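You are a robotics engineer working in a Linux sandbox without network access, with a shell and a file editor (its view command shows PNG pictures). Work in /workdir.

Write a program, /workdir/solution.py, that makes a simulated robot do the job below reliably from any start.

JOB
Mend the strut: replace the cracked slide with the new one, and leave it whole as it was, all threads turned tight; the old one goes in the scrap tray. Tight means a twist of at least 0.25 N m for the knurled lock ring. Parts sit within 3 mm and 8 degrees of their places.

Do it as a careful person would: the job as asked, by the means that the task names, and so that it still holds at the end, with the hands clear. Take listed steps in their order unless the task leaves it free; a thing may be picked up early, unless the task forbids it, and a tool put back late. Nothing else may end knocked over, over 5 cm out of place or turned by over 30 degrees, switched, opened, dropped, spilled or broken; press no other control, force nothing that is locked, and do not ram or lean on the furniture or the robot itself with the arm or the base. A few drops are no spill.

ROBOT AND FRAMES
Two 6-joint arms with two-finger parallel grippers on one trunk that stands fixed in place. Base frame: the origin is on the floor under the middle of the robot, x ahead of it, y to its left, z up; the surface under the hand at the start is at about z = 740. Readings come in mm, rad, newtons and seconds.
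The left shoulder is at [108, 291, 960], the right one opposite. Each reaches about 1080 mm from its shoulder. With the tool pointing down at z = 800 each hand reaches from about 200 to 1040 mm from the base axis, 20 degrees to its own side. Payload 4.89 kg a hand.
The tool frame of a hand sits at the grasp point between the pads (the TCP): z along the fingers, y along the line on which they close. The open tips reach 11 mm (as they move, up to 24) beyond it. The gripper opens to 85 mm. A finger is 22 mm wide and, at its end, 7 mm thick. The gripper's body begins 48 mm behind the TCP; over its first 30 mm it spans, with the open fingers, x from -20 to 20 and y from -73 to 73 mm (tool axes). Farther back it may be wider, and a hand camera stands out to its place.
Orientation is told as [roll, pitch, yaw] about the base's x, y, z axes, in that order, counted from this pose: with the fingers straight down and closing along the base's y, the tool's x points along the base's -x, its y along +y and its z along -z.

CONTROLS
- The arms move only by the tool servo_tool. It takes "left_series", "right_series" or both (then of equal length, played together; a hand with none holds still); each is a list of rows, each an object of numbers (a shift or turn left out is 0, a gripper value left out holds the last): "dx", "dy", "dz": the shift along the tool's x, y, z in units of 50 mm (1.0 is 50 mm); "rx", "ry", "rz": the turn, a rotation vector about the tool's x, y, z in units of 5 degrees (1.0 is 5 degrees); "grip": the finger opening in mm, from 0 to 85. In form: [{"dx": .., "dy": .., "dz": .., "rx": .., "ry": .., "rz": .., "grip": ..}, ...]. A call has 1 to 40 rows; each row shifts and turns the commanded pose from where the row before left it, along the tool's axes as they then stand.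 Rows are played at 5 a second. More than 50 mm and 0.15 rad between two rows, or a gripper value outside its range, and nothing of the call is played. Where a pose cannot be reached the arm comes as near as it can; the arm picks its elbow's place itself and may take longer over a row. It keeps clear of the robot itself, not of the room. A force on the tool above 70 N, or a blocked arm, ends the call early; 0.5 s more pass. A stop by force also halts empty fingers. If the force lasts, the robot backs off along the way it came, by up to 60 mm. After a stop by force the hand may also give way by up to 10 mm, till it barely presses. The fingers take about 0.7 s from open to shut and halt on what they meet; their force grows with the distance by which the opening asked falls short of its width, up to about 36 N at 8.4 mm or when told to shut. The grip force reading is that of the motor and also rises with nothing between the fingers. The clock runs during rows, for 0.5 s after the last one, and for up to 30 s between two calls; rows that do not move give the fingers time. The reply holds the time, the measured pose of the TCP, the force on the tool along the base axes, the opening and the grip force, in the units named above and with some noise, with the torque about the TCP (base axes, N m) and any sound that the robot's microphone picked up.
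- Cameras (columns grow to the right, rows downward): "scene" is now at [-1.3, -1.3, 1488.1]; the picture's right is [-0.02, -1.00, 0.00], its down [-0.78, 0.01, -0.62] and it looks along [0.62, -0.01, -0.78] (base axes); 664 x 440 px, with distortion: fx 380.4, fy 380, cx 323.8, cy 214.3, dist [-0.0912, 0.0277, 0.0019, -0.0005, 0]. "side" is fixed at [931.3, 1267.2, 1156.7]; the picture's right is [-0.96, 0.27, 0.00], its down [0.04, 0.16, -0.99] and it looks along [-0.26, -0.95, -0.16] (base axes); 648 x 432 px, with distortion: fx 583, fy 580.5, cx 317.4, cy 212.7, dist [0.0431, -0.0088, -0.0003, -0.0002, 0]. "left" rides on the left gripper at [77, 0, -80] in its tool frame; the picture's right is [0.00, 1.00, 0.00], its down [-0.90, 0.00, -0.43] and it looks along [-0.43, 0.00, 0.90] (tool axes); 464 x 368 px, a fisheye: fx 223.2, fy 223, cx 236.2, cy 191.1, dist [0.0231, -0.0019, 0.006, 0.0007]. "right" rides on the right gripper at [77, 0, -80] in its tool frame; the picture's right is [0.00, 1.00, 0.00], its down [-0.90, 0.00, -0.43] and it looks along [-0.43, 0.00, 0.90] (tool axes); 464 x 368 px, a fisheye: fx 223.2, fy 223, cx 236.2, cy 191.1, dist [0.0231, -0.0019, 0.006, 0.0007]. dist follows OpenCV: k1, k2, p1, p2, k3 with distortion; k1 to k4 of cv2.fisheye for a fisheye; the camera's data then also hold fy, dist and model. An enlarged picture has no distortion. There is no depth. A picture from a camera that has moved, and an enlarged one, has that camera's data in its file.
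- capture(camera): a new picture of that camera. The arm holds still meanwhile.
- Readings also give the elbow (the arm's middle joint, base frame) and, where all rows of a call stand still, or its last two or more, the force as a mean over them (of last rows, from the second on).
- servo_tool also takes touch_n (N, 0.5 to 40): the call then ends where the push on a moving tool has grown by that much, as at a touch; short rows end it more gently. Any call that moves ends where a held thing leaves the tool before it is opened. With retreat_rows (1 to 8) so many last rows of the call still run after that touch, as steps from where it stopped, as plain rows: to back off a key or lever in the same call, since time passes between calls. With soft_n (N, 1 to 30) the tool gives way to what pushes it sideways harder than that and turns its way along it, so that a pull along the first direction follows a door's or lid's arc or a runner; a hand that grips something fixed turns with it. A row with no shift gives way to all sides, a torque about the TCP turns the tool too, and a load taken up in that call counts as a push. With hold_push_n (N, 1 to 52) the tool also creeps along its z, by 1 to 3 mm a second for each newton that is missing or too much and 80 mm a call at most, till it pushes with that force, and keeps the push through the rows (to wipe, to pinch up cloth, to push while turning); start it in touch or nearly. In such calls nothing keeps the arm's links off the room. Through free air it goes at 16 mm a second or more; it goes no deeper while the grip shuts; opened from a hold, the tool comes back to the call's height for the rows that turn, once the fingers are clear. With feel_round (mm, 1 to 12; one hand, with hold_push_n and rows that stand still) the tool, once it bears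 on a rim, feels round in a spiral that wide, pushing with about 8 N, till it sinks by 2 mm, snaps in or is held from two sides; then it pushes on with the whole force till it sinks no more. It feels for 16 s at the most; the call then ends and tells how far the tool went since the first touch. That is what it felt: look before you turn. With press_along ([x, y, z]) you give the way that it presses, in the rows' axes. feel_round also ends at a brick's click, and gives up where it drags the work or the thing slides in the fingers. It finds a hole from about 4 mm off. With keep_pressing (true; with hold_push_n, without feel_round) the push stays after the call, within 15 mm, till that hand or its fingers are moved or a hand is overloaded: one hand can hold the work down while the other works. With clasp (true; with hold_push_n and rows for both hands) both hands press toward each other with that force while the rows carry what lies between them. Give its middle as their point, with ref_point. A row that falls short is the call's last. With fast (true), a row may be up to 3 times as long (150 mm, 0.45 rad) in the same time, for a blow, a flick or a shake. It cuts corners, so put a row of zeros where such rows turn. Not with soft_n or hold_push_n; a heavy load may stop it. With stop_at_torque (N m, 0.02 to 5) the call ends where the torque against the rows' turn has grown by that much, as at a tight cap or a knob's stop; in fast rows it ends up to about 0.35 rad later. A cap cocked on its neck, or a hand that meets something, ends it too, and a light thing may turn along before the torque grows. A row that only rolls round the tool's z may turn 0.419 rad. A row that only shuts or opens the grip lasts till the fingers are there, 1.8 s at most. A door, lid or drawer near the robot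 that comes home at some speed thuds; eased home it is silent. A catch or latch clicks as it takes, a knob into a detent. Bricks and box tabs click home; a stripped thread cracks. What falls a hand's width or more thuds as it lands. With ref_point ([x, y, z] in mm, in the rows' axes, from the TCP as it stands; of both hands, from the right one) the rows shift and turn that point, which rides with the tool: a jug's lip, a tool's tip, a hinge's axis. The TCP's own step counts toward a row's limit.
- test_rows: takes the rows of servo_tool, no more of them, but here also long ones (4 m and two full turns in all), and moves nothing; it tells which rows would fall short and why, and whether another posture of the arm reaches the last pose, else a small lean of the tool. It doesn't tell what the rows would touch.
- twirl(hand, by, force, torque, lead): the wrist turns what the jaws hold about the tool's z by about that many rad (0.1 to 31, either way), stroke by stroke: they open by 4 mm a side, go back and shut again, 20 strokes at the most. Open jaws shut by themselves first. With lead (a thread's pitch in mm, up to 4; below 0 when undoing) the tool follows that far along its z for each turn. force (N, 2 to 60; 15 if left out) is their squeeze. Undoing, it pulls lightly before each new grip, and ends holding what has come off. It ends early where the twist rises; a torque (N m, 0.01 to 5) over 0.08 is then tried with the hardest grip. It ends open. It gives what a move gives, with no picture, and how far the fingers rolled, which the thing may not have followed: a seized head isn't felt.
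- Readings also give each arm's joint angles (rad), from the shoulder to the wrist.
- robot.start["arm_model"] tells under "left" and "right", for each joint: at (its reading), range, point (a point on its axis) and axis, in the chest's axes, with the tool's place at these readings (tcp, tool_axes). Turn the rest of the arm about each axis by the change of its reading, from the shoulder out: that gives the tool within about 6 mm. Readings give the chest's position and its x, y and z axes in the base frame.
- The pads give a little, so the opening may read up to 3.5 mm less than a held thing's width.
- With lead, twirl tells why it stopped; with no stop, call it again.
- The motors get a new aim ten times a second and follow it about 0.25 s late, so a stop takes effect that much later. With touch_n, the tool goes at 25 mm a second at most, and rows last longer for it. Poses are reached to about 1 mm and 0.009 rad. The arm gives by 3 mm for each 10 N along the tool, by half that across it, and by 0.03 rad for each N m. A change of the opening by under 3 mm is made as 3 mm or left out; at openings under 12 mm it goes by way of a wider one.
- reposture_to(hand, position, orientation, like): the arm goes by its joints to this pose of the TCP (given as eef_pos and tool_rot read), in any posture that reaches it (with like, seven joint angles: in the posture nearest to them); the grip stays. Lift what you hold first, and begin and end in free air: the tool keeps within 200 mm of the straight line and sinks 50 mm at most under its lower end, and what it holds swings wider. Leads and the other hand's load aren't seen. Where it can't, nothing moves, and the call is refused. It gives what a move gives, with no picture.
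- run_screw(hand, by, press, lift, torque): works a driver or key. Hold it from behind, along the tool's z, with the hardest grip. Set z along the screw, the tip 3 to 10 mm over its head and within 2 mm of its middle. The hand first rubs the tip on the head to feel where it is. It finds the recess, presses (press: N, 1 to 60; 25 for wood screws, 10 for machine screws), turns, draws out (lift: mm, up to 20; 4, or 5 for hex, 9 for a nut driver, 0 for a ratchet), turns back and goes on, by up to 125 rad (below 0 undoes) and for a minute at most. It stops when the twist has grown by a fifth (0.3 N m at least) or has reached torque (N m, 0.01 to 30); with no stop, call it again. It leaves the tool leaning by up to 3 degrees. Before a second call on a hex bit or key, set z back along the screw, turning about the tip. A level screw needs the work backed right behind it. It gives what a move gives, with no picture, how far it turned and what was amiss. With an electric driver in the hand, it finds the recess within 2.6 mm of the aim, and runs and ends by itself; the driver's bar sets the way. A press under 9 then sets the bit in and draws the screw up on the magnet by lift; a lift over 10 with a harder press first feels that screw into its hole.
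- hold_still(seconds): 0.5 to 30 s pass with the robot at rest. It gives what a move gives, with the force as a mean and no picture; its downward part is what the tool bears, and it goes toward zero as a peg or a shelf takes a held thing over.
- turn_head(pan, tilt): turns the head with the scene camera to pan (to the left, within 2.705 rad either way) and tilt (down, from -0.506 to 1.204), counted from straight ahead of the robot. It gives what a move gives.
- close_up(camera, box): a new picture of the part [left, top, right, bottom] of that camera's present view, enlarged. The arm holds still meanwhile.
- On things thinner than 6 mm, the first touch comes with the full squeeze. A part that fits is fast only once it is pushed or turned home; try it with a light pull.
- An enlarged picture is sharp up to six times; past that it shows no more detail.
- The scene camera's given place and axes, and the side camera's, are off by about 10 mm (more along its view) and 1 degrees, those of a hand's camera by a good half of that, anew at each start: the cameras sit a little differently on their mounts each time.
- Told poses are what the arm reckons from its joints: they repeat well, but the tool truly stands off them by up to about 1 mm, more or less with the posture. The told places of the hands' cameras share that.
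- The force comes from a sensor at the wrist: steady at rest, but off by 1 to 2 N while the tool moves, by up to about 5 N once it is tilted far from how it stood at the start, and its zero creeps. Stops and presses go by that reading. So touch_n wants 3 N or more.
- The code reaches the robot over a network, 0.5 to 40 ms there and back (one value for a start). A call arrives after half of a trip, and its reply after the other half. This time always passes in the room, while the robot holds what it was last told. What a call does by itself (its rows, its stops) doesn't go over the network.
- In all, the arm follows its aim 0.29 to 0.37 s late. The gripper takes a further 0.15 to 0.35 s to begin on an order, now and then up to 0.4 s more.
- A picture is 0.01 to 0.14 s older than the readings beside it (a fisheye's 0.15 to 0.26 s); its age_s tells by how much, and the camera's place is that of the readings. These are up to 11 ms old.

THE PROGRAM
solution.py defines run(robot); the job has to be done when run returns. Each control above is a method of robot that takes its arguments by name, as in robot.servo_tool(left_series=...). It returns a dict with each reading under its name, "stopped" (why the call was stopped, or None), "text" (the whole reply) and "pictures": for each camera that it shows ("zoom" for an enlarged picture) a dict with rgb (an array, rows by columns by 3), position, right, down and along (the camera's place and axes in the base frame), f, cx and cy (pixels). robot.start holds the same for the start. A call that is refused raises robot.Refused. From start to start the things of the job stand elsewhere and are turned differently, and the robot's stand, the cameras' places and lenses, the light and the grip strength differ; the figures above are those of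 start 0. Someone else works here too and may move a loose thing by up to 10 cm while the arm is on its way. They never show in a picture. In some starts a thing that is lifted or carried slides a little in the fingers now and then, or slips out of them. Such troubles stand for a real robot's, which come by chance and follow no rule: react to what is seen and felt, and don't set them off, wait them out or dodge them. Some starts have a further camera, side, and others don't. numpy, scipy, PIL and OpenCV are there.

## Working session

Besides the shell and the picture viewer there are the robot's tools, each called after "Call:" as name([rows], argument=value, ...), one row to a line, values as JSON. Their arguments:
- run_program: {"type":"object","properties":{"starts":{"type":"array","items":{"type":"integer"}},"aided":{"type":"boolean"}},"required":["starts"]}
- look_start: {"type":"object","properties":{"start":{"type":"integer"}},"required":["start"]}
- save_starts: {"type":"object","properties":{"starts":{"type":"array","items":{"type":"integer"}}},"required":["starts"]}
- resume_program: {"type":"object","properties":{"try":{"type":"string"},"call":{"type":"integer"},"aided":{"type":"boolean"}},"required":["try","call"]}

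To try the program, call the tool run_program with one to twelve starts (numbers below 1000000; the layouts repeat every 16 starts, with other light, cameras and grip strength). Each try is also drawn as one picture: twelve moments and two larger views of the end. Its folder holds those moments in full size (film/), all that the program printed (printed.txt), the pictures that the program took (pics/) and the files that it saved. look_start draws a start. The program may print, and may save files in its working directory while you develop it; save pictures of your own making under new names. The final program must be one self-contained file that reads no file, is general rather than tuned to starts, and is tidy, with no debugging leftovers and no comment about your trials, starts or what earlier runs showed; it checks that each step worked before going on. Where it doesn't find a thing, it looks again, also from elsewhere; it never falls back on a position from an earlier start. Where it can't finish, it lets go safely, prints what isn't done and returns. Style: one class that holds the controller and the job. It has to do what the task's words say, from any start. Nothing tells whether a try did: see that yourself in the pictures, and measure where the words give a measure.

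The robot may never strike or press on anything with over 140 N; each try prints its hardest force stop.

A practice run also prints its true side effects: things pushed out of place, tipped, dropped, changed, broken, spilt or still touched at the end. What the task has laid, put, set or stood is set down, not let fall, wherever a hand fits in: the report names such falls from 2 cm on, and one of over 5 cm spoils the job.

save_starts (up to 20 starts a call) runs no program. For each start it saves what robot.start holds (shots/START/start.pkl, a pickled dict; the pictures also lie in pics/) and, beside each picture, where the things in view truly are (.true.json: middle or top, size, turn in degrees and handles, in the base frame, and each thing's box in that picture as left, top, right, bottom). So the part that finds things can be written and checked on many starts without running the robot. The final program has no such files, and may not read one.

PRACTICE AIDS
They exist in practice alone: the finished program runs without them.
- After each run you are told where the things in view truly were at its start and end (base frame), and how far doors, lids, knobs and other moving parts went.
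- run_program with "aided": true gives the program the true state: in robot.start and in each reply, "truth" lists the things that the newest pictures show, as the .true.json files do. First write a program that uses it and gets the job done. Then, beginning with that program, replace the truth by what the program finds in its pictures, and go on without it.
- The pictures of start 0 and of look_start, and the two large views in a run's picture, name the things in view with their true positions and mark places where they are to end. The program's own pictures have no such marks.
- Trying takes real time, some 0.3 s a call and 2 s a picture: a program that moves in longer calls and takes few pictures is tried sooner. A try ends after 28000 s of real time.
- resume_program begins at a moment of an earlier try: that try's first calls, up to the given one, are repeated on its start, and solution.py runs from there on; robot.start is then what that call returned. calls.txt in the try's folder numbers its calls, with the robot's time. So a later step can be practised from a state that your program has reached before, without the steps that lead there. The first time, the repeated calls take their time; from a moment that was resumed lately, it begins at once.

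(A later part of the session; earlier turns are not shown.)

View /workdir/view/scene0.png

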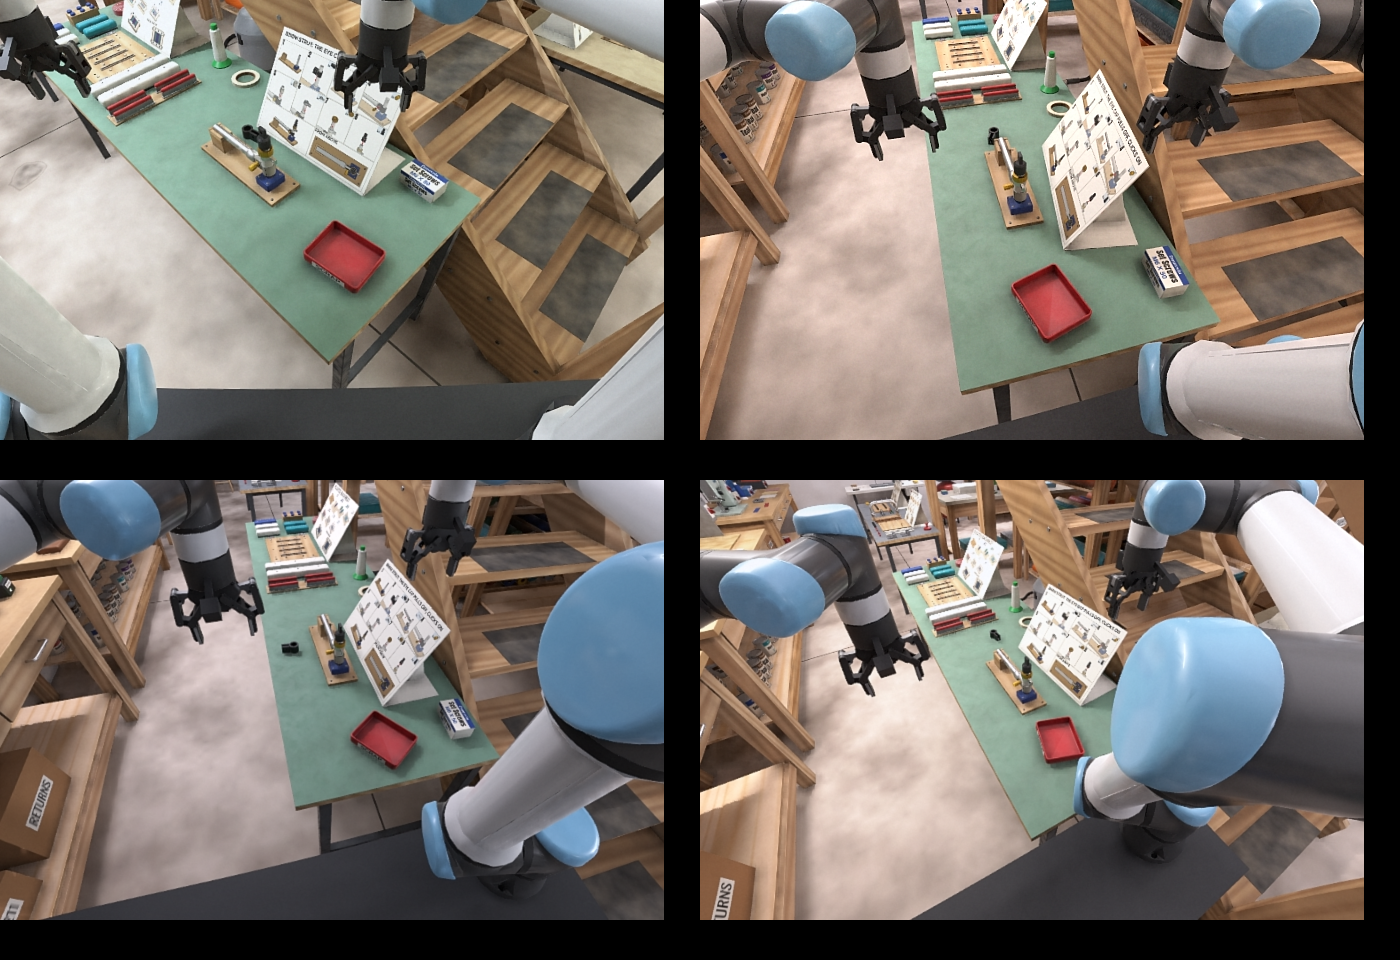

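View /workdir/view/scene1.png

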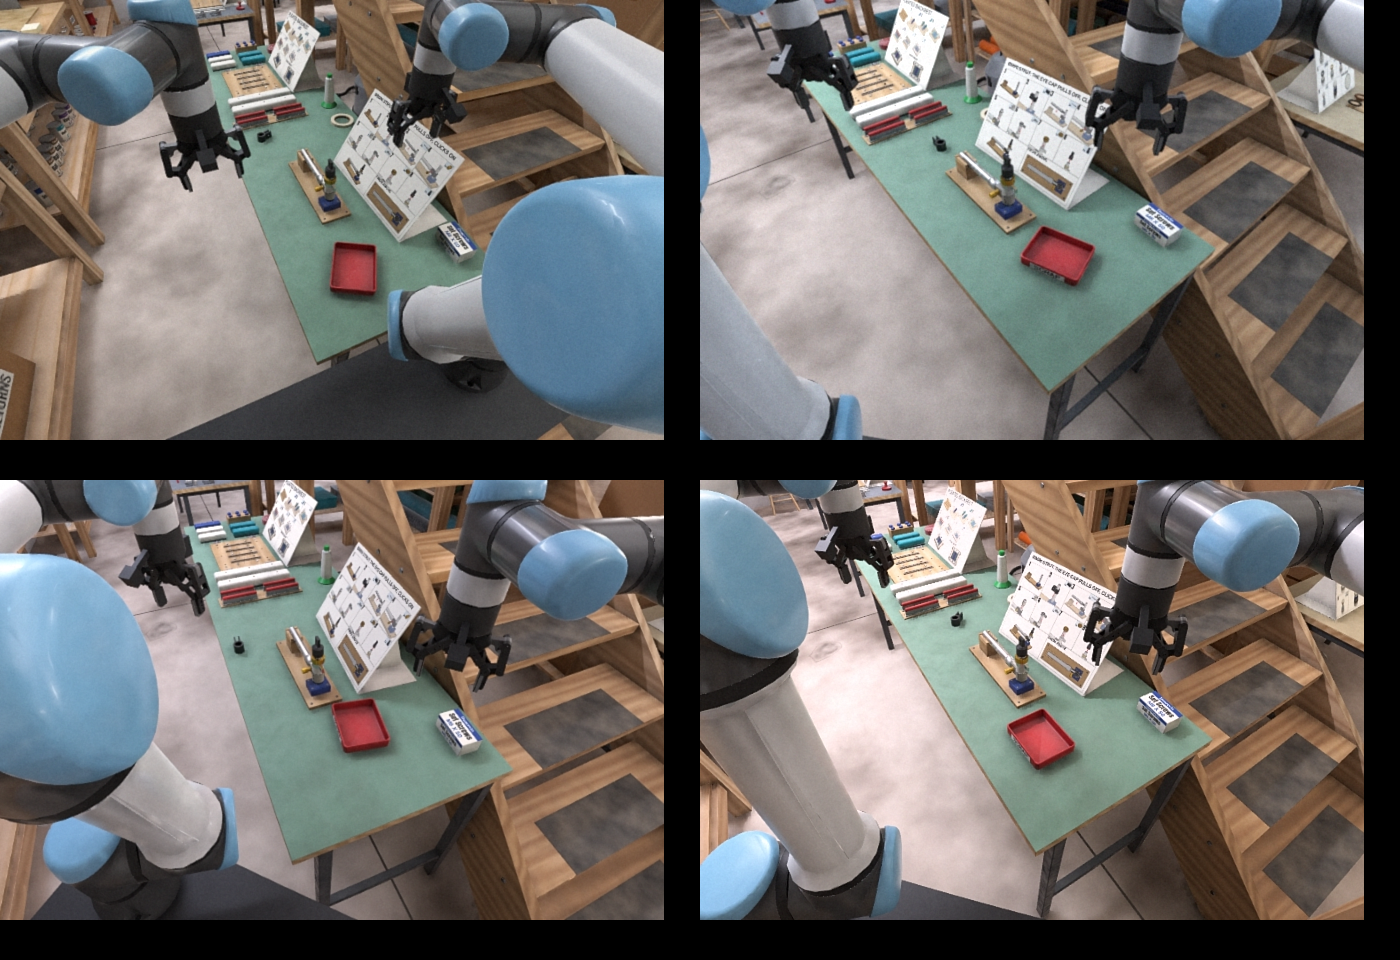

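View /workdir/view/scene2.png

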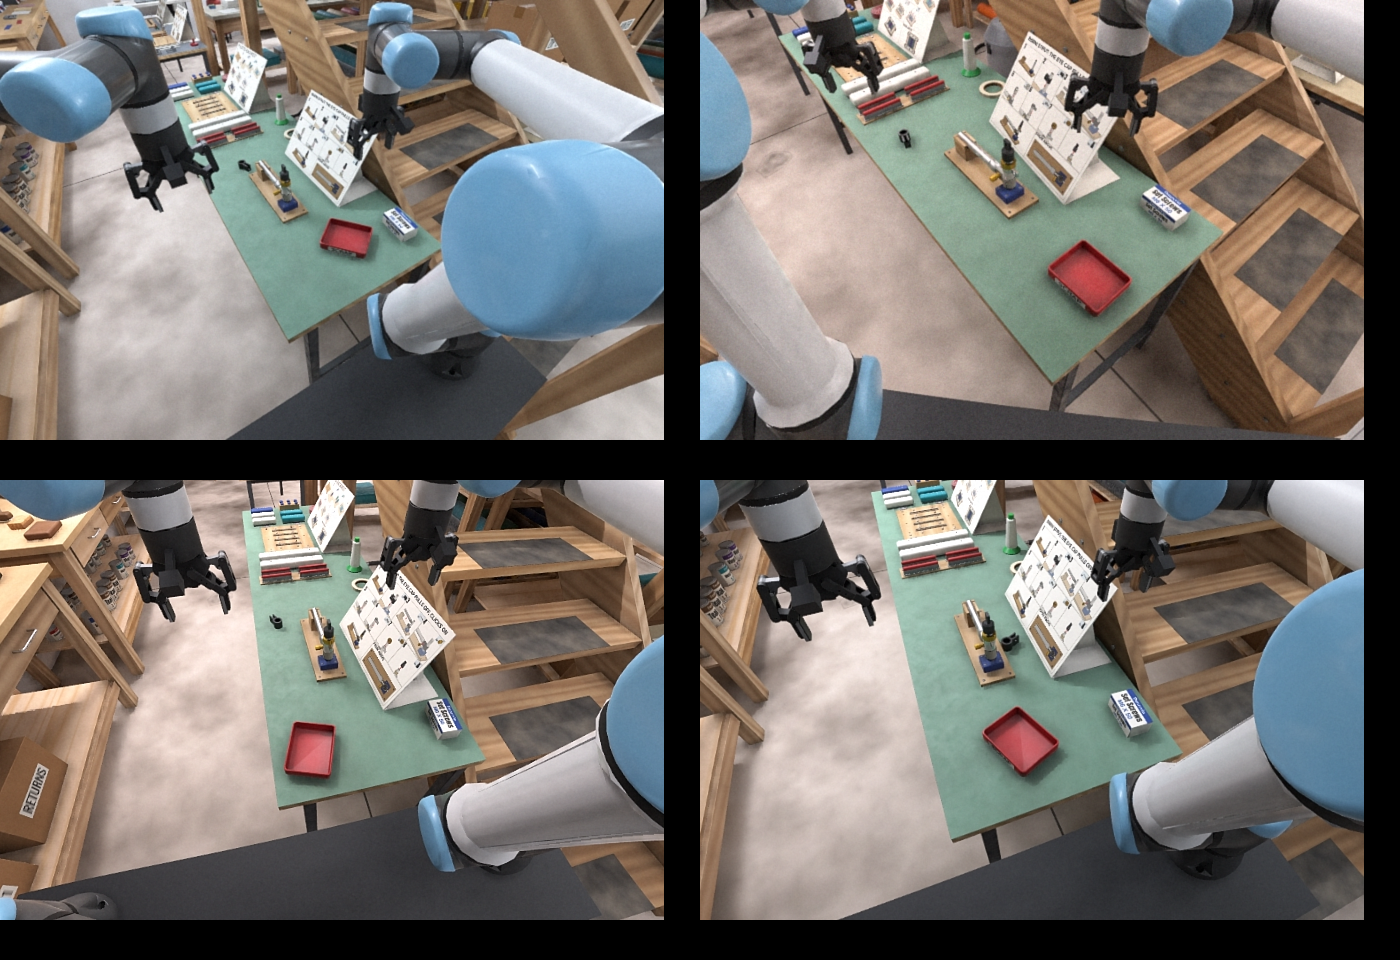

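View /workdir/view/scene3.png

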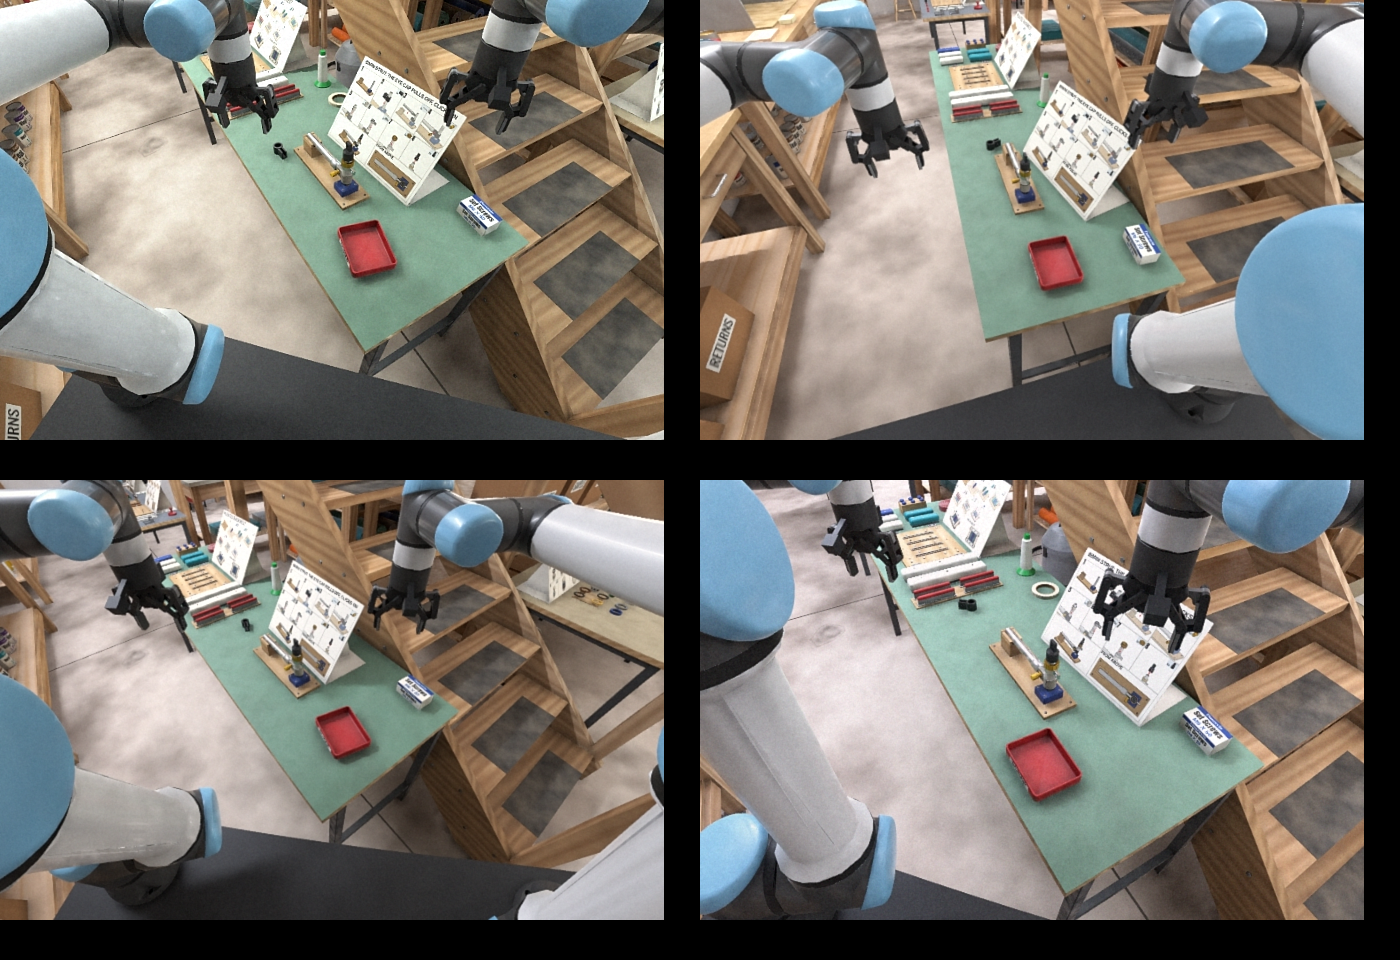

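```bash
cd /workdir; cat > solution.py <<'EOF'
import numpy as np
def run(robot):
    r = robot.servo_tool(right_series=[{"dy":-1.0,"dz":-0.0}]*5)
    print(r["text"])
    print([k for k in r], list(r["pictures"]))
    r = robot.capture(camera="scene")
    print(r["text"]); print(r.get("truth"))
    for box in ([330,60,530,260],[340,60,440,160],[420,80,520,180],[330,130,430,230],[400,150,500,250],[280,130,390,245],[320,155,380,225],[245,105,290,145]):
        r = robot.close_up(camera="scene", box=box)
        print(r["text"], {a:(b if a!='rgb' else b.shape) for a,b in r["pictures"]["zoom"].items()})
EOF
```

```text
(no output)
```

Call:
run_program(starts=[15], aided=true)

```text
start 15: the program ran to its end; ended at 2 s after 10 calls; force stops 0; side effects: none; picture: runs/002_start15/film.png
truly, at the start (base frame, mm): new slide middle [1014.0, 488.0, 755.0], turned -83.0 degrees; brace tube middle [777.0, 218.0, 808.0], turned -135.0 degrees; brace pin middle [703.0, 159.0, 808.0], turned -135.0 degrees; spacer sleeve middle [689.0, 131.0, 833.0], turned -135.0 degrees; strap collar middle [682.0, 124.0, 851.0], turned -135.0 degrees; knurled lock ring middle [689.0, 131.0, 866.0], turned -135.0 degrees; eye cap middle [689.0, 131.0, 907.0], turned -135.0 degrees; cracked slide middle [699.0, 140.0, 807.0], turned -135.0 degrees; scrap tray top [479.0, 95.0, 744.0], turned -137.0 degrees; scrap tray middle [479.0, 95.0, 755.0], turned -137.0 degrees
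truly, at the end (base frame, mm): new slide middle [1014.0, 488.0, 755.0], turned -83.0 degrees; brace tube middle [777.0, 218.0, 808.0], turned -135.0 degrees; brace pin middle [703.0, 159.0, 808.0], turned -135.0 degrees; spacer sleeve middle [689.0, 131.0, 833.0], turned -135.0 degrees; strap collar middle [682.0, 124.0, 851.0], turned -135.0 degrees; knurled lock ring middle [689.0, 131.0, 866.0], turned -135.0 degrees; eye cap middle [689.0, 131.0, 907.0], turned -135.0 degrees; cracked slide middle [699.0, 140.0, 807.0], turned -135.0 degrees; scrap tray top [479.0, 95.0, 744.0], turned -137.0 degrees; set screw box middle [679.0, -269.0, 762.0], turned -138.0 degrees
0e-01, 2.3800e+01, 1.4945e+03]), 'right': array([ 0.2657, -0.964 ,  0.    ]), 'down': array([-0.7105, -0.1959, -0.6759]), 'along': array([ 0.6516,  0.1796, -0.737 ]), 'f': 808.6, 'cx': 97.7, 'cy': 341.6, 'age_s': 0.05, 'rgb': (441, 664, 3)}
4.23 times; it has an f, cx and cy of its own {'position': array([3.0000e-01, 2.3800e+01, 1.4945e+03]), 'right': array([ 0.2657, -0.9641,  0.    ]), 'down': array([-0.7105, -0.1958, -0.6759]), 'along': array([ 0.6516,  0.1796, -0.737 ]), 'f': 1617.2, 'cx': 45.4, 'cy': 671.1, 'age_s': 0.037, 'rgb': (441, 664, 3)}
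4.19 times; it has an f, cx and cy of its own {'position': array([3.0000e-01, 2.3700e+01, 1.4945e+03]), 'right': array([ 2.657e-01, -9.641e-01, -1.000e-04]), 'down': array([-0.7105, -0.1958, -0.6759]), 'along': array([ 0.6516,  0.1796, -0.737 ]), 'f': 1602.1, 'cx': -297.9, 'cy': 585.5, 'age_s': 0.047, 'rgb': (441, 664, 3)}
4.35 times; it has an f, cx and cy of its own {'position': array([3.0000e-01, 2.3700e+01, 1.4945e+03]), 'right': array([ 2.657e-01, -9.641e-01, -1.000e-04]), 'down': array([-0.7105, -0.1958, -0.6759]), 'along': array([ 0.6516,  0.1796, -0.737 ]), 'f': 1661.4, 'cx': 84.5, 'cy': 371.8, 'age_s': 0.023, 'rgb': (441, 664, 3)}
4.30 times; it has an f, cx and cy of its own {'position': array([3.0000e-01, 2.3700e+01, 1.4945e+03]), 'right': array([ 2.657e-01, -9.641e-01, -1.000e-04]), 'down': array([-0.7105, -0.1957, -0.6759]), 'along': array([ 0.6516,  0.1796, -0.737 ]), 'f': 1644.0, 'cx': -220.7, 'cy': 284.3, 'age_s': 0.043, 'rgb': (441, 664, 3)}
3.80 times; it has an f, cx and cy of its own {'position': array([3.0000e-01, 2.3600e+01, 1.4945e+03]), 'right': array([ 2.657e-01, -9.641e-01, -1.000e-04]), 'down': array([-0.7105, -0.1957, -0.6759]), 'along': array([ 0.6516,  0.1796, -0.737 ]), 'f': 1451.8, 'cx': 288.7, 'cy': 323.5, 'age_s': 0.03, 'rgb': (441, 664, 3)}
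6.26 times; it has an f, cx and cy of its own {'position': array([3.0000e-01, 2.3600e+01, 1.4945e+03]), 'right': array([ 2.657e-01, -9.641e-01, -1.000e-04]), 'down': array([-0.7105, -0.1957, -0.6759]), 'along': array([ 0.6516,  0.1796, -0.737 ]), 'f': 2392.0, 'cx': 167.2, 'cy': 373.4, 'age_s': 0.04, 'rgb': (441, 664, 3)}
10.72 times; it has an f, cx and cy of its own {'position': array([2.0000e-01, 2.3700e+01, 1.4945e+03]), 'right': array([ 2.657e-01, -9.641e-01, -1.000e-04]), 'down': array([-0.7105, -0.1957, -0.6759]), 'along': array([ 0.6516,  0.1796, -0.737 ]), 'f': 4093.9, 'cx': 941.1, 'cy': 1187.8, 'age_s': 0.027, 'rgb': (441, 664, 3)}
```

```bash
cd /workdir; ls -R runs/002_start15; head -c 5000 runs/002_start15/printed.txt; cat runs/002_start15/calls.txt
```

```text
runs/002_start15:
calls.txt
film
film.png
pics
printed.txt
solution.py

runs/002_start15/film:
00_0s.png
01_0s.png
02_0s.png
03_2s.png
04_2s.png
05_2s.png
06_2s.png
07_2s.png
08_2s.png
09_2s.png
10_2s.png
11_2s.png

runs/002_start15/pics:
000_left.json
000_left.png
000_right.json
000_right.png
000_scene.json
000_scene.png
000_side.json
000_side.png
002_scene.json
002_scene.png
003_zoom.json
003_zoom.png
004_zoom.json
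004_zoom.png
005_zoom.json
005_zoom.png
006_zoom.json
006_zoom.png
007_zoom.json
007_zoom.png
008_zoom.json
008_zoom.png
009_zoom.json
009_zoom.png
010_zoom.json
010_zoom.png
t: 1.6
left_eef_pos: [602.9, 503.9, 1094.3]
left_tool_rot: [0.0, 0.0, 0.002]
left_ft_force: [0.0, -0.1, -0.1]
left_ft_torque: [0.03, -0.03, -0.02]
left_gripper_width: 85.1
left_grip_force: 0.0
left_joint angles: [-0.4, 0.103, 0.0, 1.587, 1.689, 1.571, -0.398]
left_elbow: [103.0, 429.9, 1383.0]
right_eef_pos: [473.1, -280.1, 1149.1]
right_tool_rot: [0.007, 0.0, 0.0]
right_ft_force: [-0.1, 0.1, 0.3]
right_ft_torque: [-0.02, 0.02, 0.0]
right_gripper_width: 85.1
right_grip_force: 0.0
right_joint angles: [0.01, -0.183, 0.0, 1.721, 1.538, 1.564, 0.01]
right_elbow: [-16.9, -414.0, 1378.0]
right joints allow a turn about the tool's z of: [2.967, -2.967]
chest position: [-0.1, 0.1, 960.1]
chest axes: [[1.0, -0.0001, 0.0], [0.0001, 1.0, -0.0001], [0.0, 0.0001, 1.0]]
head pan, tilt: [0.269, 0.829]
['stopped', 'text', 't', 'left_eef_pos', 'left_tool_rot', 'left_ft_force', 'left_ft_torque', 'left_gripper_width', 'left_grip_force', 'left_joint angles', 'left_elbow', 'right_eef_pos', 'right_tool_rot', 'right_ft_force', 'right_ft_torque', 'right_gripper_width', 'right_grip_force', 'right_joint angles', 'right_elbow', "right joints allow a turn about the tool's z of", 'chest position', 'chest axes', 'head pan, tilt', 'truth', 'pictures'] []
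taken
[{'name': 'new slide', 'centre': [1014.0, 488.0, 755.0], 'size': [61.0, 32.0, 30.0], 'yaw': -83.0, 'tilt': 0, 'foot_top_z': [740.0, 770.0]}, {'name': 'brace tube', 'centre': [777.0, 218.0, 808.0], 'size': [212.0, 28.0, 28.0], 'yaw': -135.0, 'tilt': 0, 'foot_top_z': [794.0, 822.0]}, {'name': 'brace pin', 'centre': [703.0, 159.0, 808.0], 'size': [15.0, 15.0, 51.0], 'yaw': -135.0, 'tilt': 93, 'foot_top_z': [799.0, 817.0]}, {'name': 'spacer sleeve', 'centre': [689.0, 131.0, 833.0], 'size': [30.0, 29.0, 22.0], 'yaw': -135.0, 'tilt': 0, 'foot_top_z': [822.0, 844.0]}, {'name': 'strap collar', 'centre': [682.0, 124.0, 851.0], 'size': [53.0, 30.0, 14.0], 'yaw': -135.0, 'tilt': 0, 'foot_top_z': [844.0, 858.0]}, {'name': 'knurled lock ring', 'centre': [689.0, 131.0, 866.0], 'size': [38.0, 36.0, 16.0], 'yaw': -135.0, 'tilt': 0, 'foot_top_z': [858.0, 874.0]}, {'name': 'eye cap', 'centre': [689.0, 131.0, 907.0], 'size': [31.0, 31.0, 54.0], 'yaw': -135.0, 'tilt': 0, 'foot_top_z': [880.0, 934.0]}, {'name': 'cracked slide', 'centre': [699.0, 140.0, 807.0], 'size': [61.0, 32.0, 30.0], 'yaw': -135.0, 'tilt': 0, 'foot_top_z': [792.0, 822.0]}, {'name': 'scrap tray', 'top': [479.0, 95.0, 744.0], 'size': [138.0, 108.0], 'yaw': -137.0}, {'name': 'set screw box', 'centre': [679.0, -269.0, 762.0], 'size': [110.0, 60.0, 45.0], 'yaw': -138.0, 'tilt': 0, 'foot_top_z': [740.0, 785.0]}]
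2.12 times; it has an f, cx and cy of its own {'position': array([3.0000e-01, 2.3800e+01, 1.4945e+03]), 'right': array([ 0.2657, -0.964 ,  0.    ]), 'down': array([-0.7105, -0.1959, -0.6759]), 'along': array([ 0.6516,  0.1796, -0.737 ]), 'f': 808.6, 'cx': 97.7, 'cy': 341.6, 'age_s': 0.05, 'rgb': (441, 664, 3)}
4.23 times; it has an f, cx and cy of its own {'position': array([3.0000e-01, 2.3800e+01, 1.4945e+03]), 'right': array([ 0.2657, -0.9641,  0.    ]), 'down': array([-0.7105, -0.1958, -0.6759]), 'along': array([ 0.6516,  0.1796, -0.737 ]), 'f': 1617.2, 'cx': 45.4, 'cy': 671.1, 'age_s': 0.037, 'rgb': (441, 664, 3)}
4.19 times; it has an f, cx and cy of its own {'position': array([3.0000e-01, 2.3700e+01, 1.4945e+03]), 'right': array([ 2.657e-01, -9.641e-01, -1.000e-04]), 'down': array([-0.7105, -0.1958, -0.6759]), 'along': array([ 0.6516,  0.1796, -0.737 ]), 'f': 1602.1, 'cx': -297.9, 'cy': 585.5, 'age_s': 0.047, 'rgb': (441, 664, 3)}
4.35 times; it has an f, cx and cy of its own {'position': array([3.0000e-01, 2.3700e+01, 1.4945e+03]), 'right': array([ 2.657e-01, -9.641e-01, -1.000e-04]), 'down': array([-0.7105, -0.1958, -0.6759]), 'along': array([ 0.6516,  0.1796, -0.737 ]), 'f': 1661.4, 'cx': 84.5, 'cy': 371.8, 'age_s': 0.023, 'rgb': (441, 664, 3)}
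4.30 times; it has an f, cx and cy of its own {'position': array([3.0000e-01, 2.3700e+01, 1.4945e+03]), 'right': array([ 2.657e-01, -9.641e-01, -1.000e-04]), 'down': array([-0.7105, -0.1957, -0.6759]), 'along': array([ 0.6516,  0.1796, -0.737 ]), 'f': 1644.0, 'cx': -220.7, 'cy': 284.3, 'age_s': 0.043, 'rgb': (441, 664, 3)}
3.80 times; it has an f, cx and cy of its own {'position': array([3.0000e-01, 2.3600e+01, 1.4945e+03]), 'right': array([ 2.657e-01, -9.641e-01, -1.000e-04]), 'down': array([-0.7105, -0.1957, -0.6759]), 'along': array([ 0.6516,  0.1796, -0.737 ]), 'f': 1451.8, 'cx': 288.7, 'cy': 323.5, 'age_s': 0.03, 'rgb': (441, 664, 3)}
6.26 times; it has an f, cx and cy of its own {'position': array([3.0000e-01, 2.3600e+01, 1.4945e+03]), 'right': array([ 2.657e-01, -9.641e-01, -1.000e-04]), 'down': array([-0.7105, -0.1957, -0.6759]), 'along': array([ 0.6516,  0.1796, -0.737 ]), 'f': 2392.0, 'cx': 167.2, 'cy': 373.4, 'age_s': 0.04, 'rgb': (441, 664, 3)}
10.72 times; it has an f, cx and cy of its own {'position': array([2.0000e-01, 2.3700e+01, 1.4945e+03]), 'right': array([ 2.651 1.6 s servo_tool
2 1.6 s capture
3 1.6 s close_up
4 1.7 s close_up
5 1.7 s close_up
6 1.7 s close_up
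7 1.7 s close_up
8 1.7 s close_up
9 1.7 s close_up
10 1.8 s close_up
```

View /workdir/runs/002_start15/pics/003_zoom.png

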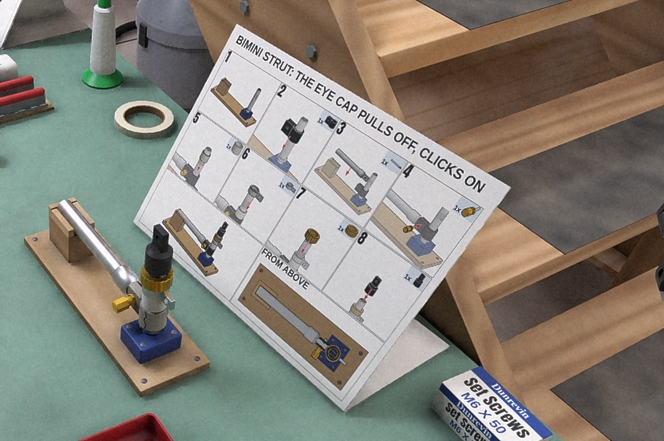

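```bash
cd /workdir; cat > mont.py <<'EOF'
import sys
from PIL import Image
out=sys.argv[1]; cols=int(sys.argv[2]); scale=float(sys.argv[3]); fs=sys.argv[4:]
ims=[Image.open(f).convert('RGB') for f in fs]
ims=[im.resize((int(im.width*scale),int(im.height*scale)),Image.LANCZOS) for im in ims]
w=max(i.width for i in ims); h=max(i.height for i in ims)
W=Image.new('RGB',(w*cols,h*((len(ims)+cols-1)//cols)))
for k,im in enumerate(ims): W.paste(im,((k%cols)*w,(k//cols)*h))
W.save(out)
EOF
P=runs/002_start15/pics; python3 mont.py view/a.png 2 1.2 $P/004_zoom.png $P/005_zoom.png $P/006_zoom.png $P/007_zoom.png;  python3 mont.py view/b.png 2 1.2 $P/008_zoom.png $P/009_zoom.png $P/010_zoom.png
```

```text
(no output)
```

View /workdir/view/a.png

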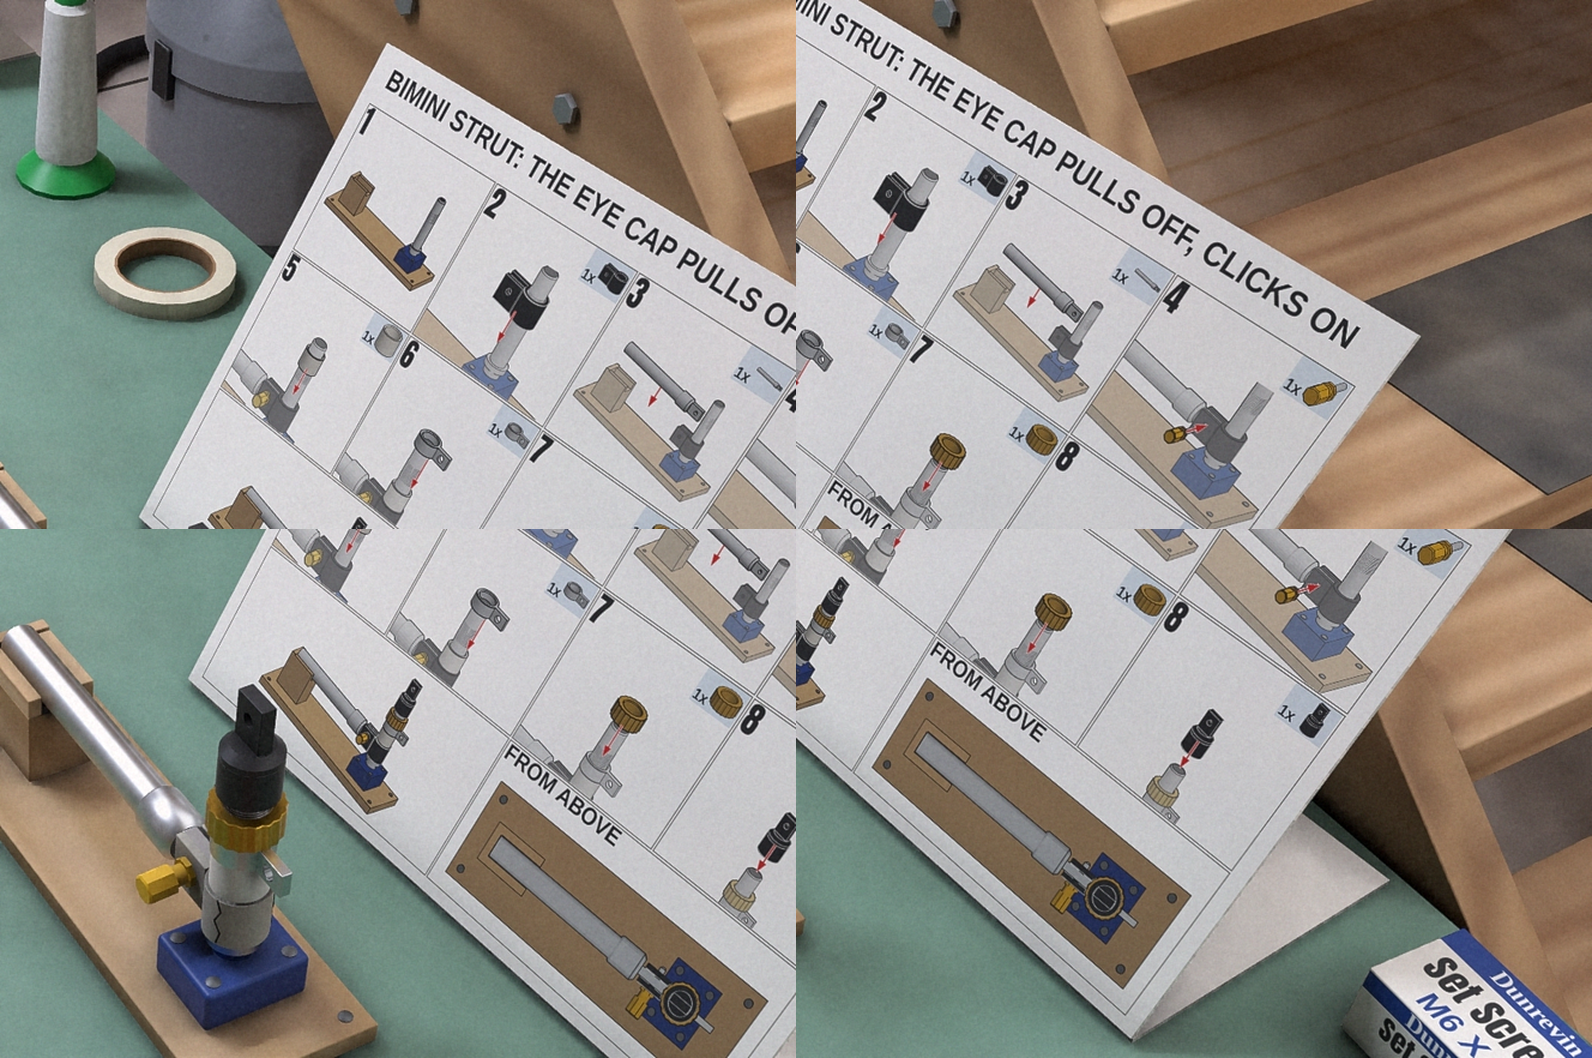

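View /workdir/view/b.png

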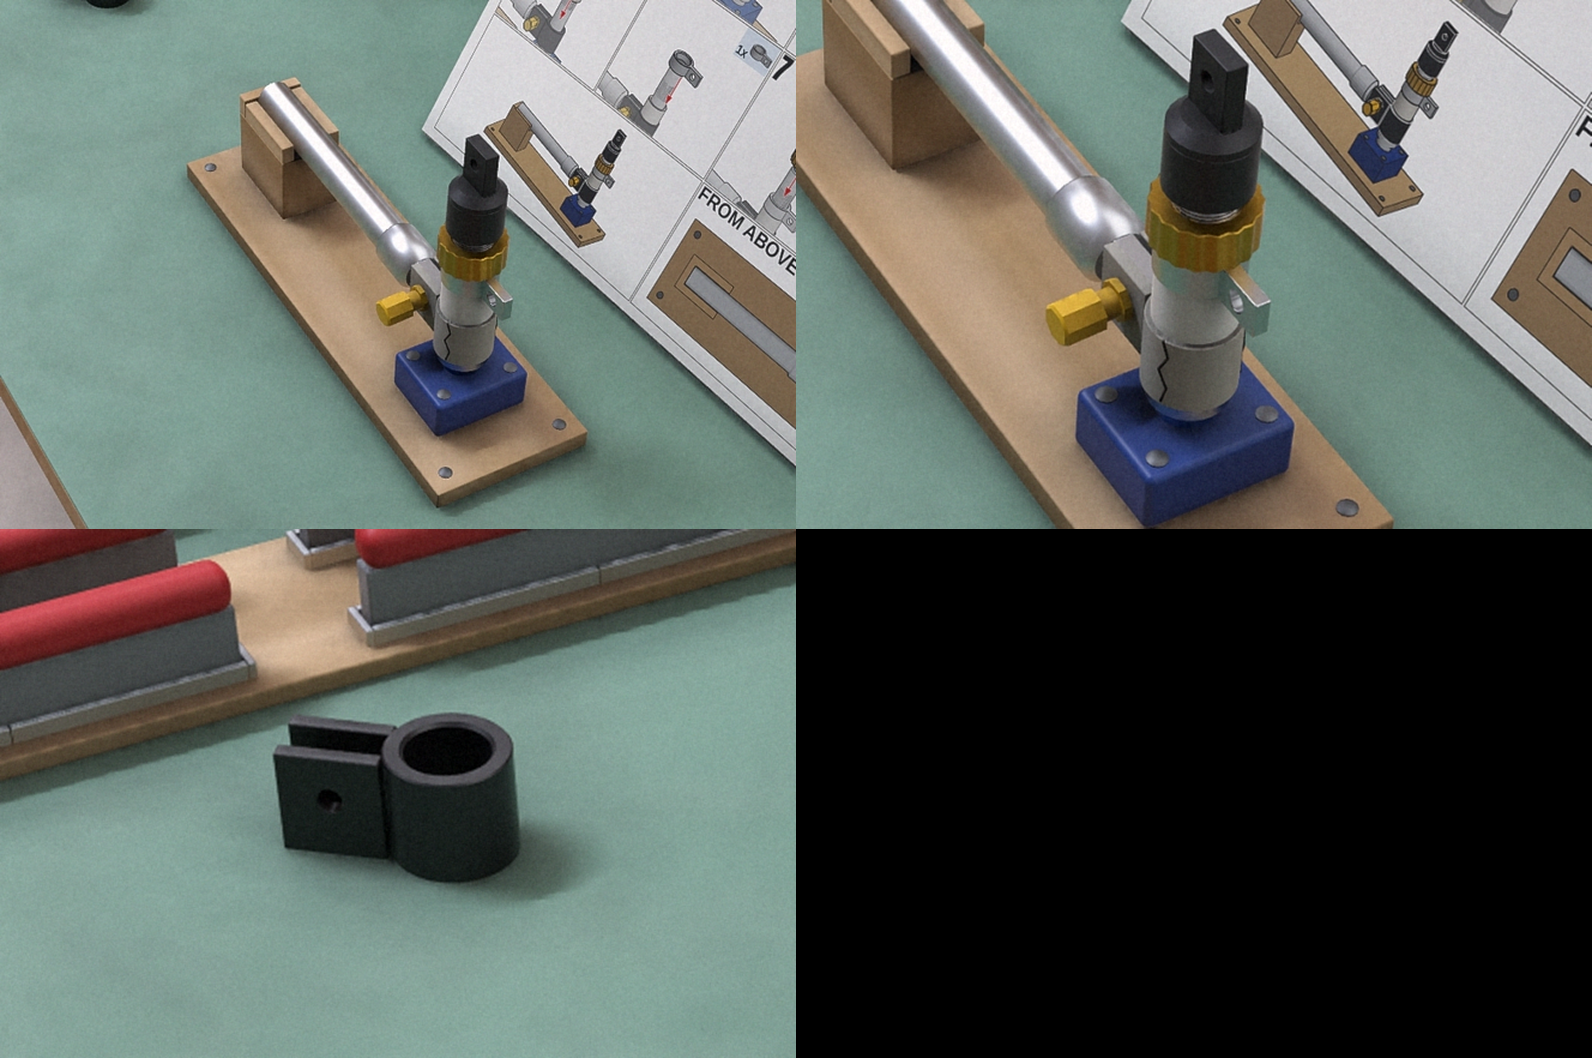

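```bash
cd /workdir; mkdir -p dev; cat > dev/lib.py <<'EOF'
import numpy as np, pickle, cv2
from scipy.spatial.transform import Rotation as Rot
R0=np.diag([-1.,1.,-1.])
def rpy2R(r): return Rot.from_euler('xyz',r).as_matrix()@R0
def R2rpy(R): return Rot.from_matrix(R@R0.T).as_euler('xyz')
def Rz(a): return Rot.from_euler('z',a,degrees=True).as_matrix()
def Ry(a): return Rot.from_euler('y',a,degrees=True).as_matrix()
def Rx(a): return Rot.from_euler('x',a,degrees=True).as_matrix()
np.set_printoptions(precision=2,suppress=True,linewidth=200)
class X:
    def __init__(s,robot,hand,post,yaw):
        s.robot=robot; s.hand=hand; s.r=robot.start
        s.O=np.array([post[0],post[1],740.]); s.S=Rz(yaw)
        s.shots=[]
    def pose(s):
        return np.array(s.r[s.hand+'_eef_pos'],float), rpy2R(s.r[s.hand+'_tool_rot'])
    def W(s,p): return s.O+s.S@np.array(p,float)
    def T(s,yaw=0,pitch=0,roll=0): return s.S@Rz(yaw)@Ry(pitch)@Rx(roll)@R0
    def rows(s,p,R,step=40,turn=0.13,grip=None,frm=None):
        p0,Ra=frm if frm is not None else s.pose()
        if R is None: R=Ra
        rv=Rot.from_matrix(Ra.T@R).as_rotvec()
        n=int(max(1,np.ceil(np.linalg.norm(p-p0)/step),np.ceil(np.linalg.norm(rv)/turn)))
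        out=[]
        for k in range(n):
            Rk=Ra@Rot.from_rotvec(rv*k/n).as_matrix()
            d=Rk.T@(p-p0)/n/50; a=np.degrees(rv/n)/5
            row=dict(dx=d[0],dy=d[1],dz=d[2],rx=a[0],ry=a[1],rz=a[2])
            if grip is not None: row['grip']=grip
            out.append({k:float(v) for k,v in row.items()})
        return out
    def play(s,rows,**kw):
        for k in range(0,len(rows),40):
            s.r=s.robot.servo_tool(**{s.hand+'_series':rows[k:k+40]},**kw)
            if s.r['stopped']: break
        return s.r
    def go(s,p,R=None,step=40,turn=0.13,grip=None,tag=None,still=0,**kw):
        s.play(s.rows(s.W(p),R,step,turn,grip)+[{}]*still,**kw); s.log(tag or f'go {np.array(p)}')
    def by(s,d,step=40,tag=None,still=0,**kw):
        s.play(s.rows(s.pose()[0]+s.S@np.array(d,float),None,step)+[{}]*still,**kw); s.log(tag or f'by {np.array(d)}')
    def grip(s,w,n=0):
        s.play([{'grip':float(w)}]+[{}]*n); s.log(f'grip {w}')
    def here(s): return s.S.T@(s.pose()[0]-s.O)
    def log(s,tag):
        r=s.r; h=s.hand; p,R=s.pose()
        extra=[l for l in r['text'].split('\n') if not l.startswith(('t:','left','right','chest','head'))]
        print(f"{r['t']:.1f} {tag}: p",s.here(),'rpy',np.degrees(R2rpy(s.S.T@R)),'F',s.S.T@np.array(r[h+'_ft_force']),'M',s.S.T@np.array(r[h+'_ft_torque']),'w',r[h+'_gripper_width'],'g',r[h+'_grip_force'],r['stopped'] or '',' | '.join(extra))
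    def truth(s,*names):
        for t in s.r.get('truth',[]):
            if 'centre' in t and (not names or any(n in t['name'] for n in names)):
                print('    T',t['name'],s.S.T@(np.array(t['centre'])-s.O),t['yaw'],t['tilt'],t['foot_top_z'])
    def cap(s,cam=None,tag=''):
        cam=cam or s.hand
        r=s.robot.capture(camera=cam); pic=r['pictures'][cam]; pic['tag']=tag; pic['pose']=s.pose(); pic['cam']=cam; pic['truth']=r.get('truth')
        s.r['truth']=r.get('truth',[])
        s.shots.append(pic); return pic
    def zoom(s,p,size,cam=None,tag='',base=None):
        cam=cam or s.hand
        if base is None:
            if cam==s.hand:
                q,R=s.pose(); base=dict(s.robot.start['pictures'].get(cam) or HAND)
                base.update(position=q+R@[77,0,-80],right=R@[0,1,0],down=R@[-.9026,0,-.4306],along=R@[-.4306,0,.9026])
            else: base=s.robot.start['pictures'].get(cam) or s.cap(cam)
        c=project(base,s.W(p)[None])[0]; d=np.linalg.norm(s.W(p)-base['position']); h=size/2*base['f']/d
        H,Wd=(368,464) if cam in('left','right') else base['rgb'].shape[:2]
        box=[int(max(0,c[0]-h*Wd/H)),int(max(0,c[1]-h)),int(min(Wd,c[0]+h*Wd/H)),int(min(H,c[1]+h))]
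        r=s.robot.close_up(camera=cam,box=box); pic=r['pictures']['zoom']; pic['tag']=tag; pic['pose']=s.pose(); pic['cam']=cam; pic['box']=box
        s.shots.append(pic); return pic
    def save(s): pickle.dump(s.shots,open('shots.pkl','wb'))
HAND=dict(f=223.2,fy=223.,cx=236.2,cy=191.1,dist=[0.0231,-0.0019,0.006,0.0007],model='fisheye')
def project(c,P):
    d=np.asarray(P,float)-c['position']; x,y,z=d@c['right'],d@c['down'],d@c['along']
    if c.get('model')=='fisheye':
        r=np.hypot(x,y)+1e-9; t=np.arctan2(r,z); k=c['dist']; td=t*(1+k[0]*t**2+k[1]*t**4+k[2]*t**6+k[3]*t**8); a,b=x*td/r,y*td/r
    else:
        a,b=x/z,y/z
        if 'dist' in c:
            k1,k2,p1,p2,k3=c['dist']; r2=a*a+b*b; g=1+k1*r2+k2*r2**2+k3*r2**3
            a,b=a*g+2*p1*a*b+p2*(r2+2*a*a),b*g+p1*(r2+2*b*b)+2*p2*a*b
    return np.stack([c['cx']+c['f']*a,c['cy']+c.get('fy',c['f'])*b],-1)
EOF
cat > mk.sh <<'EOF'
#!/bin/bash
cat dev/lib.py "$@" > solution.py
EOF
chmod +x mk.sh
cat > dev/e1.py <<'EOF'
def run(robot):
    import os; print(os.getcwd(), os.listdir('.'), os.path.exists('/workdir/dev/lib.py'))
    x=X(robot,'right',(680,-195),0)
    x.go([-100,0,370],x.T(0))
    x.go([0,0,260],x.T(0)); x.cap(); x.zoom([0,0,150],140)
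    x.go([0,0,260],x.T(0)); x.go([0,0,260],x.T(0))
    x.go([20,30,250],x.T(-90)); x.cap(); x.zoom([10,0,110],150)
    x.go([20,50,200],x.T(-90,-30)); 
    x.go([15,65,100],x.T(-90,-45)); x.cap(); x.zoom([15,0,70],80); x.zoom([0,0,110],80); x.zoom([0,0,160],80)
    x.go([15,70,40],x.T(-90,-55)); x.cap(); x.zoom([15,0,60],80); x.zoom([0,0,110],80); x.zoom([0,0,160],80)
    x.go([40,90,200],x.T(-90,-30)); 
    x.go([90,30,250],x.T(-90,0)); 
    x.go([90,-75,130],x.T(-90,0)); x.cap(); x.zoom([40,0,68],70); x.zoom([130,0,68],150)
    x.go([210,-70,130],x.T(-90,0)); x.cap(); x.zoom([210,0,68],80)
    x.go([340,-60,80],x.T(-90,0)); x.cap(); x.zoom([334,7,15],80)
    x.go([340,-60,300],x.T(-90,0));
    x.save()
EOF
./mk.sh dev/e1.py; python3 - <<'EOF'
import pickle,sys,numpy as np,cv2
sys.path.insert(0,'dev')
from lib import *
s=pickle.load(open('shots/1/start.pkl','rb'))
c=s['pictures']['scene']
u,v=np.meshgrid(np.arange(-450,700),np.arange(350,-450,-1))
P=np.stack([u+680,v-195,np.full(u.shape,740)],-1).astype(float)
q=project(c,P).astype(np.float32)
im=cv2.remap(c['rgb'],q[...,0],q[...,1],cv2.INTER_CUBIC)
for a in range(-400,700,100): cv2.line(im,(a+450,0),(a+450,800),(255,255,0),1); cv2.putText(im,str(a),(a+452,12),0,.4,(0,0,0))
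for b in range(-400,350,100): cv2.line(im,(0,350-b),(1150,350-b),(255,255,0),1); cv2.putText(im,str(b),(2,348-b),0,.4,(0,0,0))
cv2.imwrite('view/a.png',im[...,::-1])
EOF
```

```text
(no output)
```

View /workdir/view/a.png

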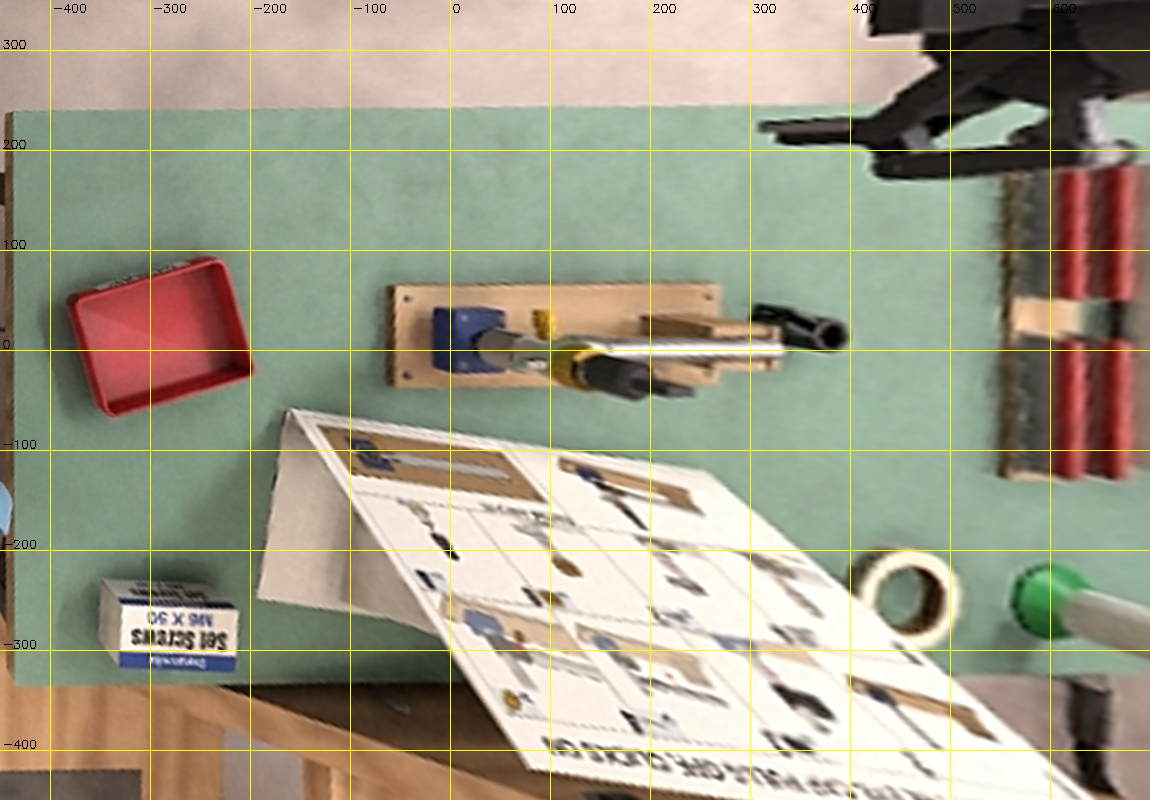

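```bash
cd /workdir; sed -i 's/x.go(\[15,70,40\],x.T(-90,-55))/x.go([15,70,75],x.T(-90,-58))/; s/    x.go(\[-100,0,370\],x.T(0))/    robot.servo_tool(left_series=[{"dy":1.0}]*7)\n    x.go([-100,0,370],x.T(0))/' dev/e1.py; ./mk.sh dev/e1.py
```

```text
(no output)
```

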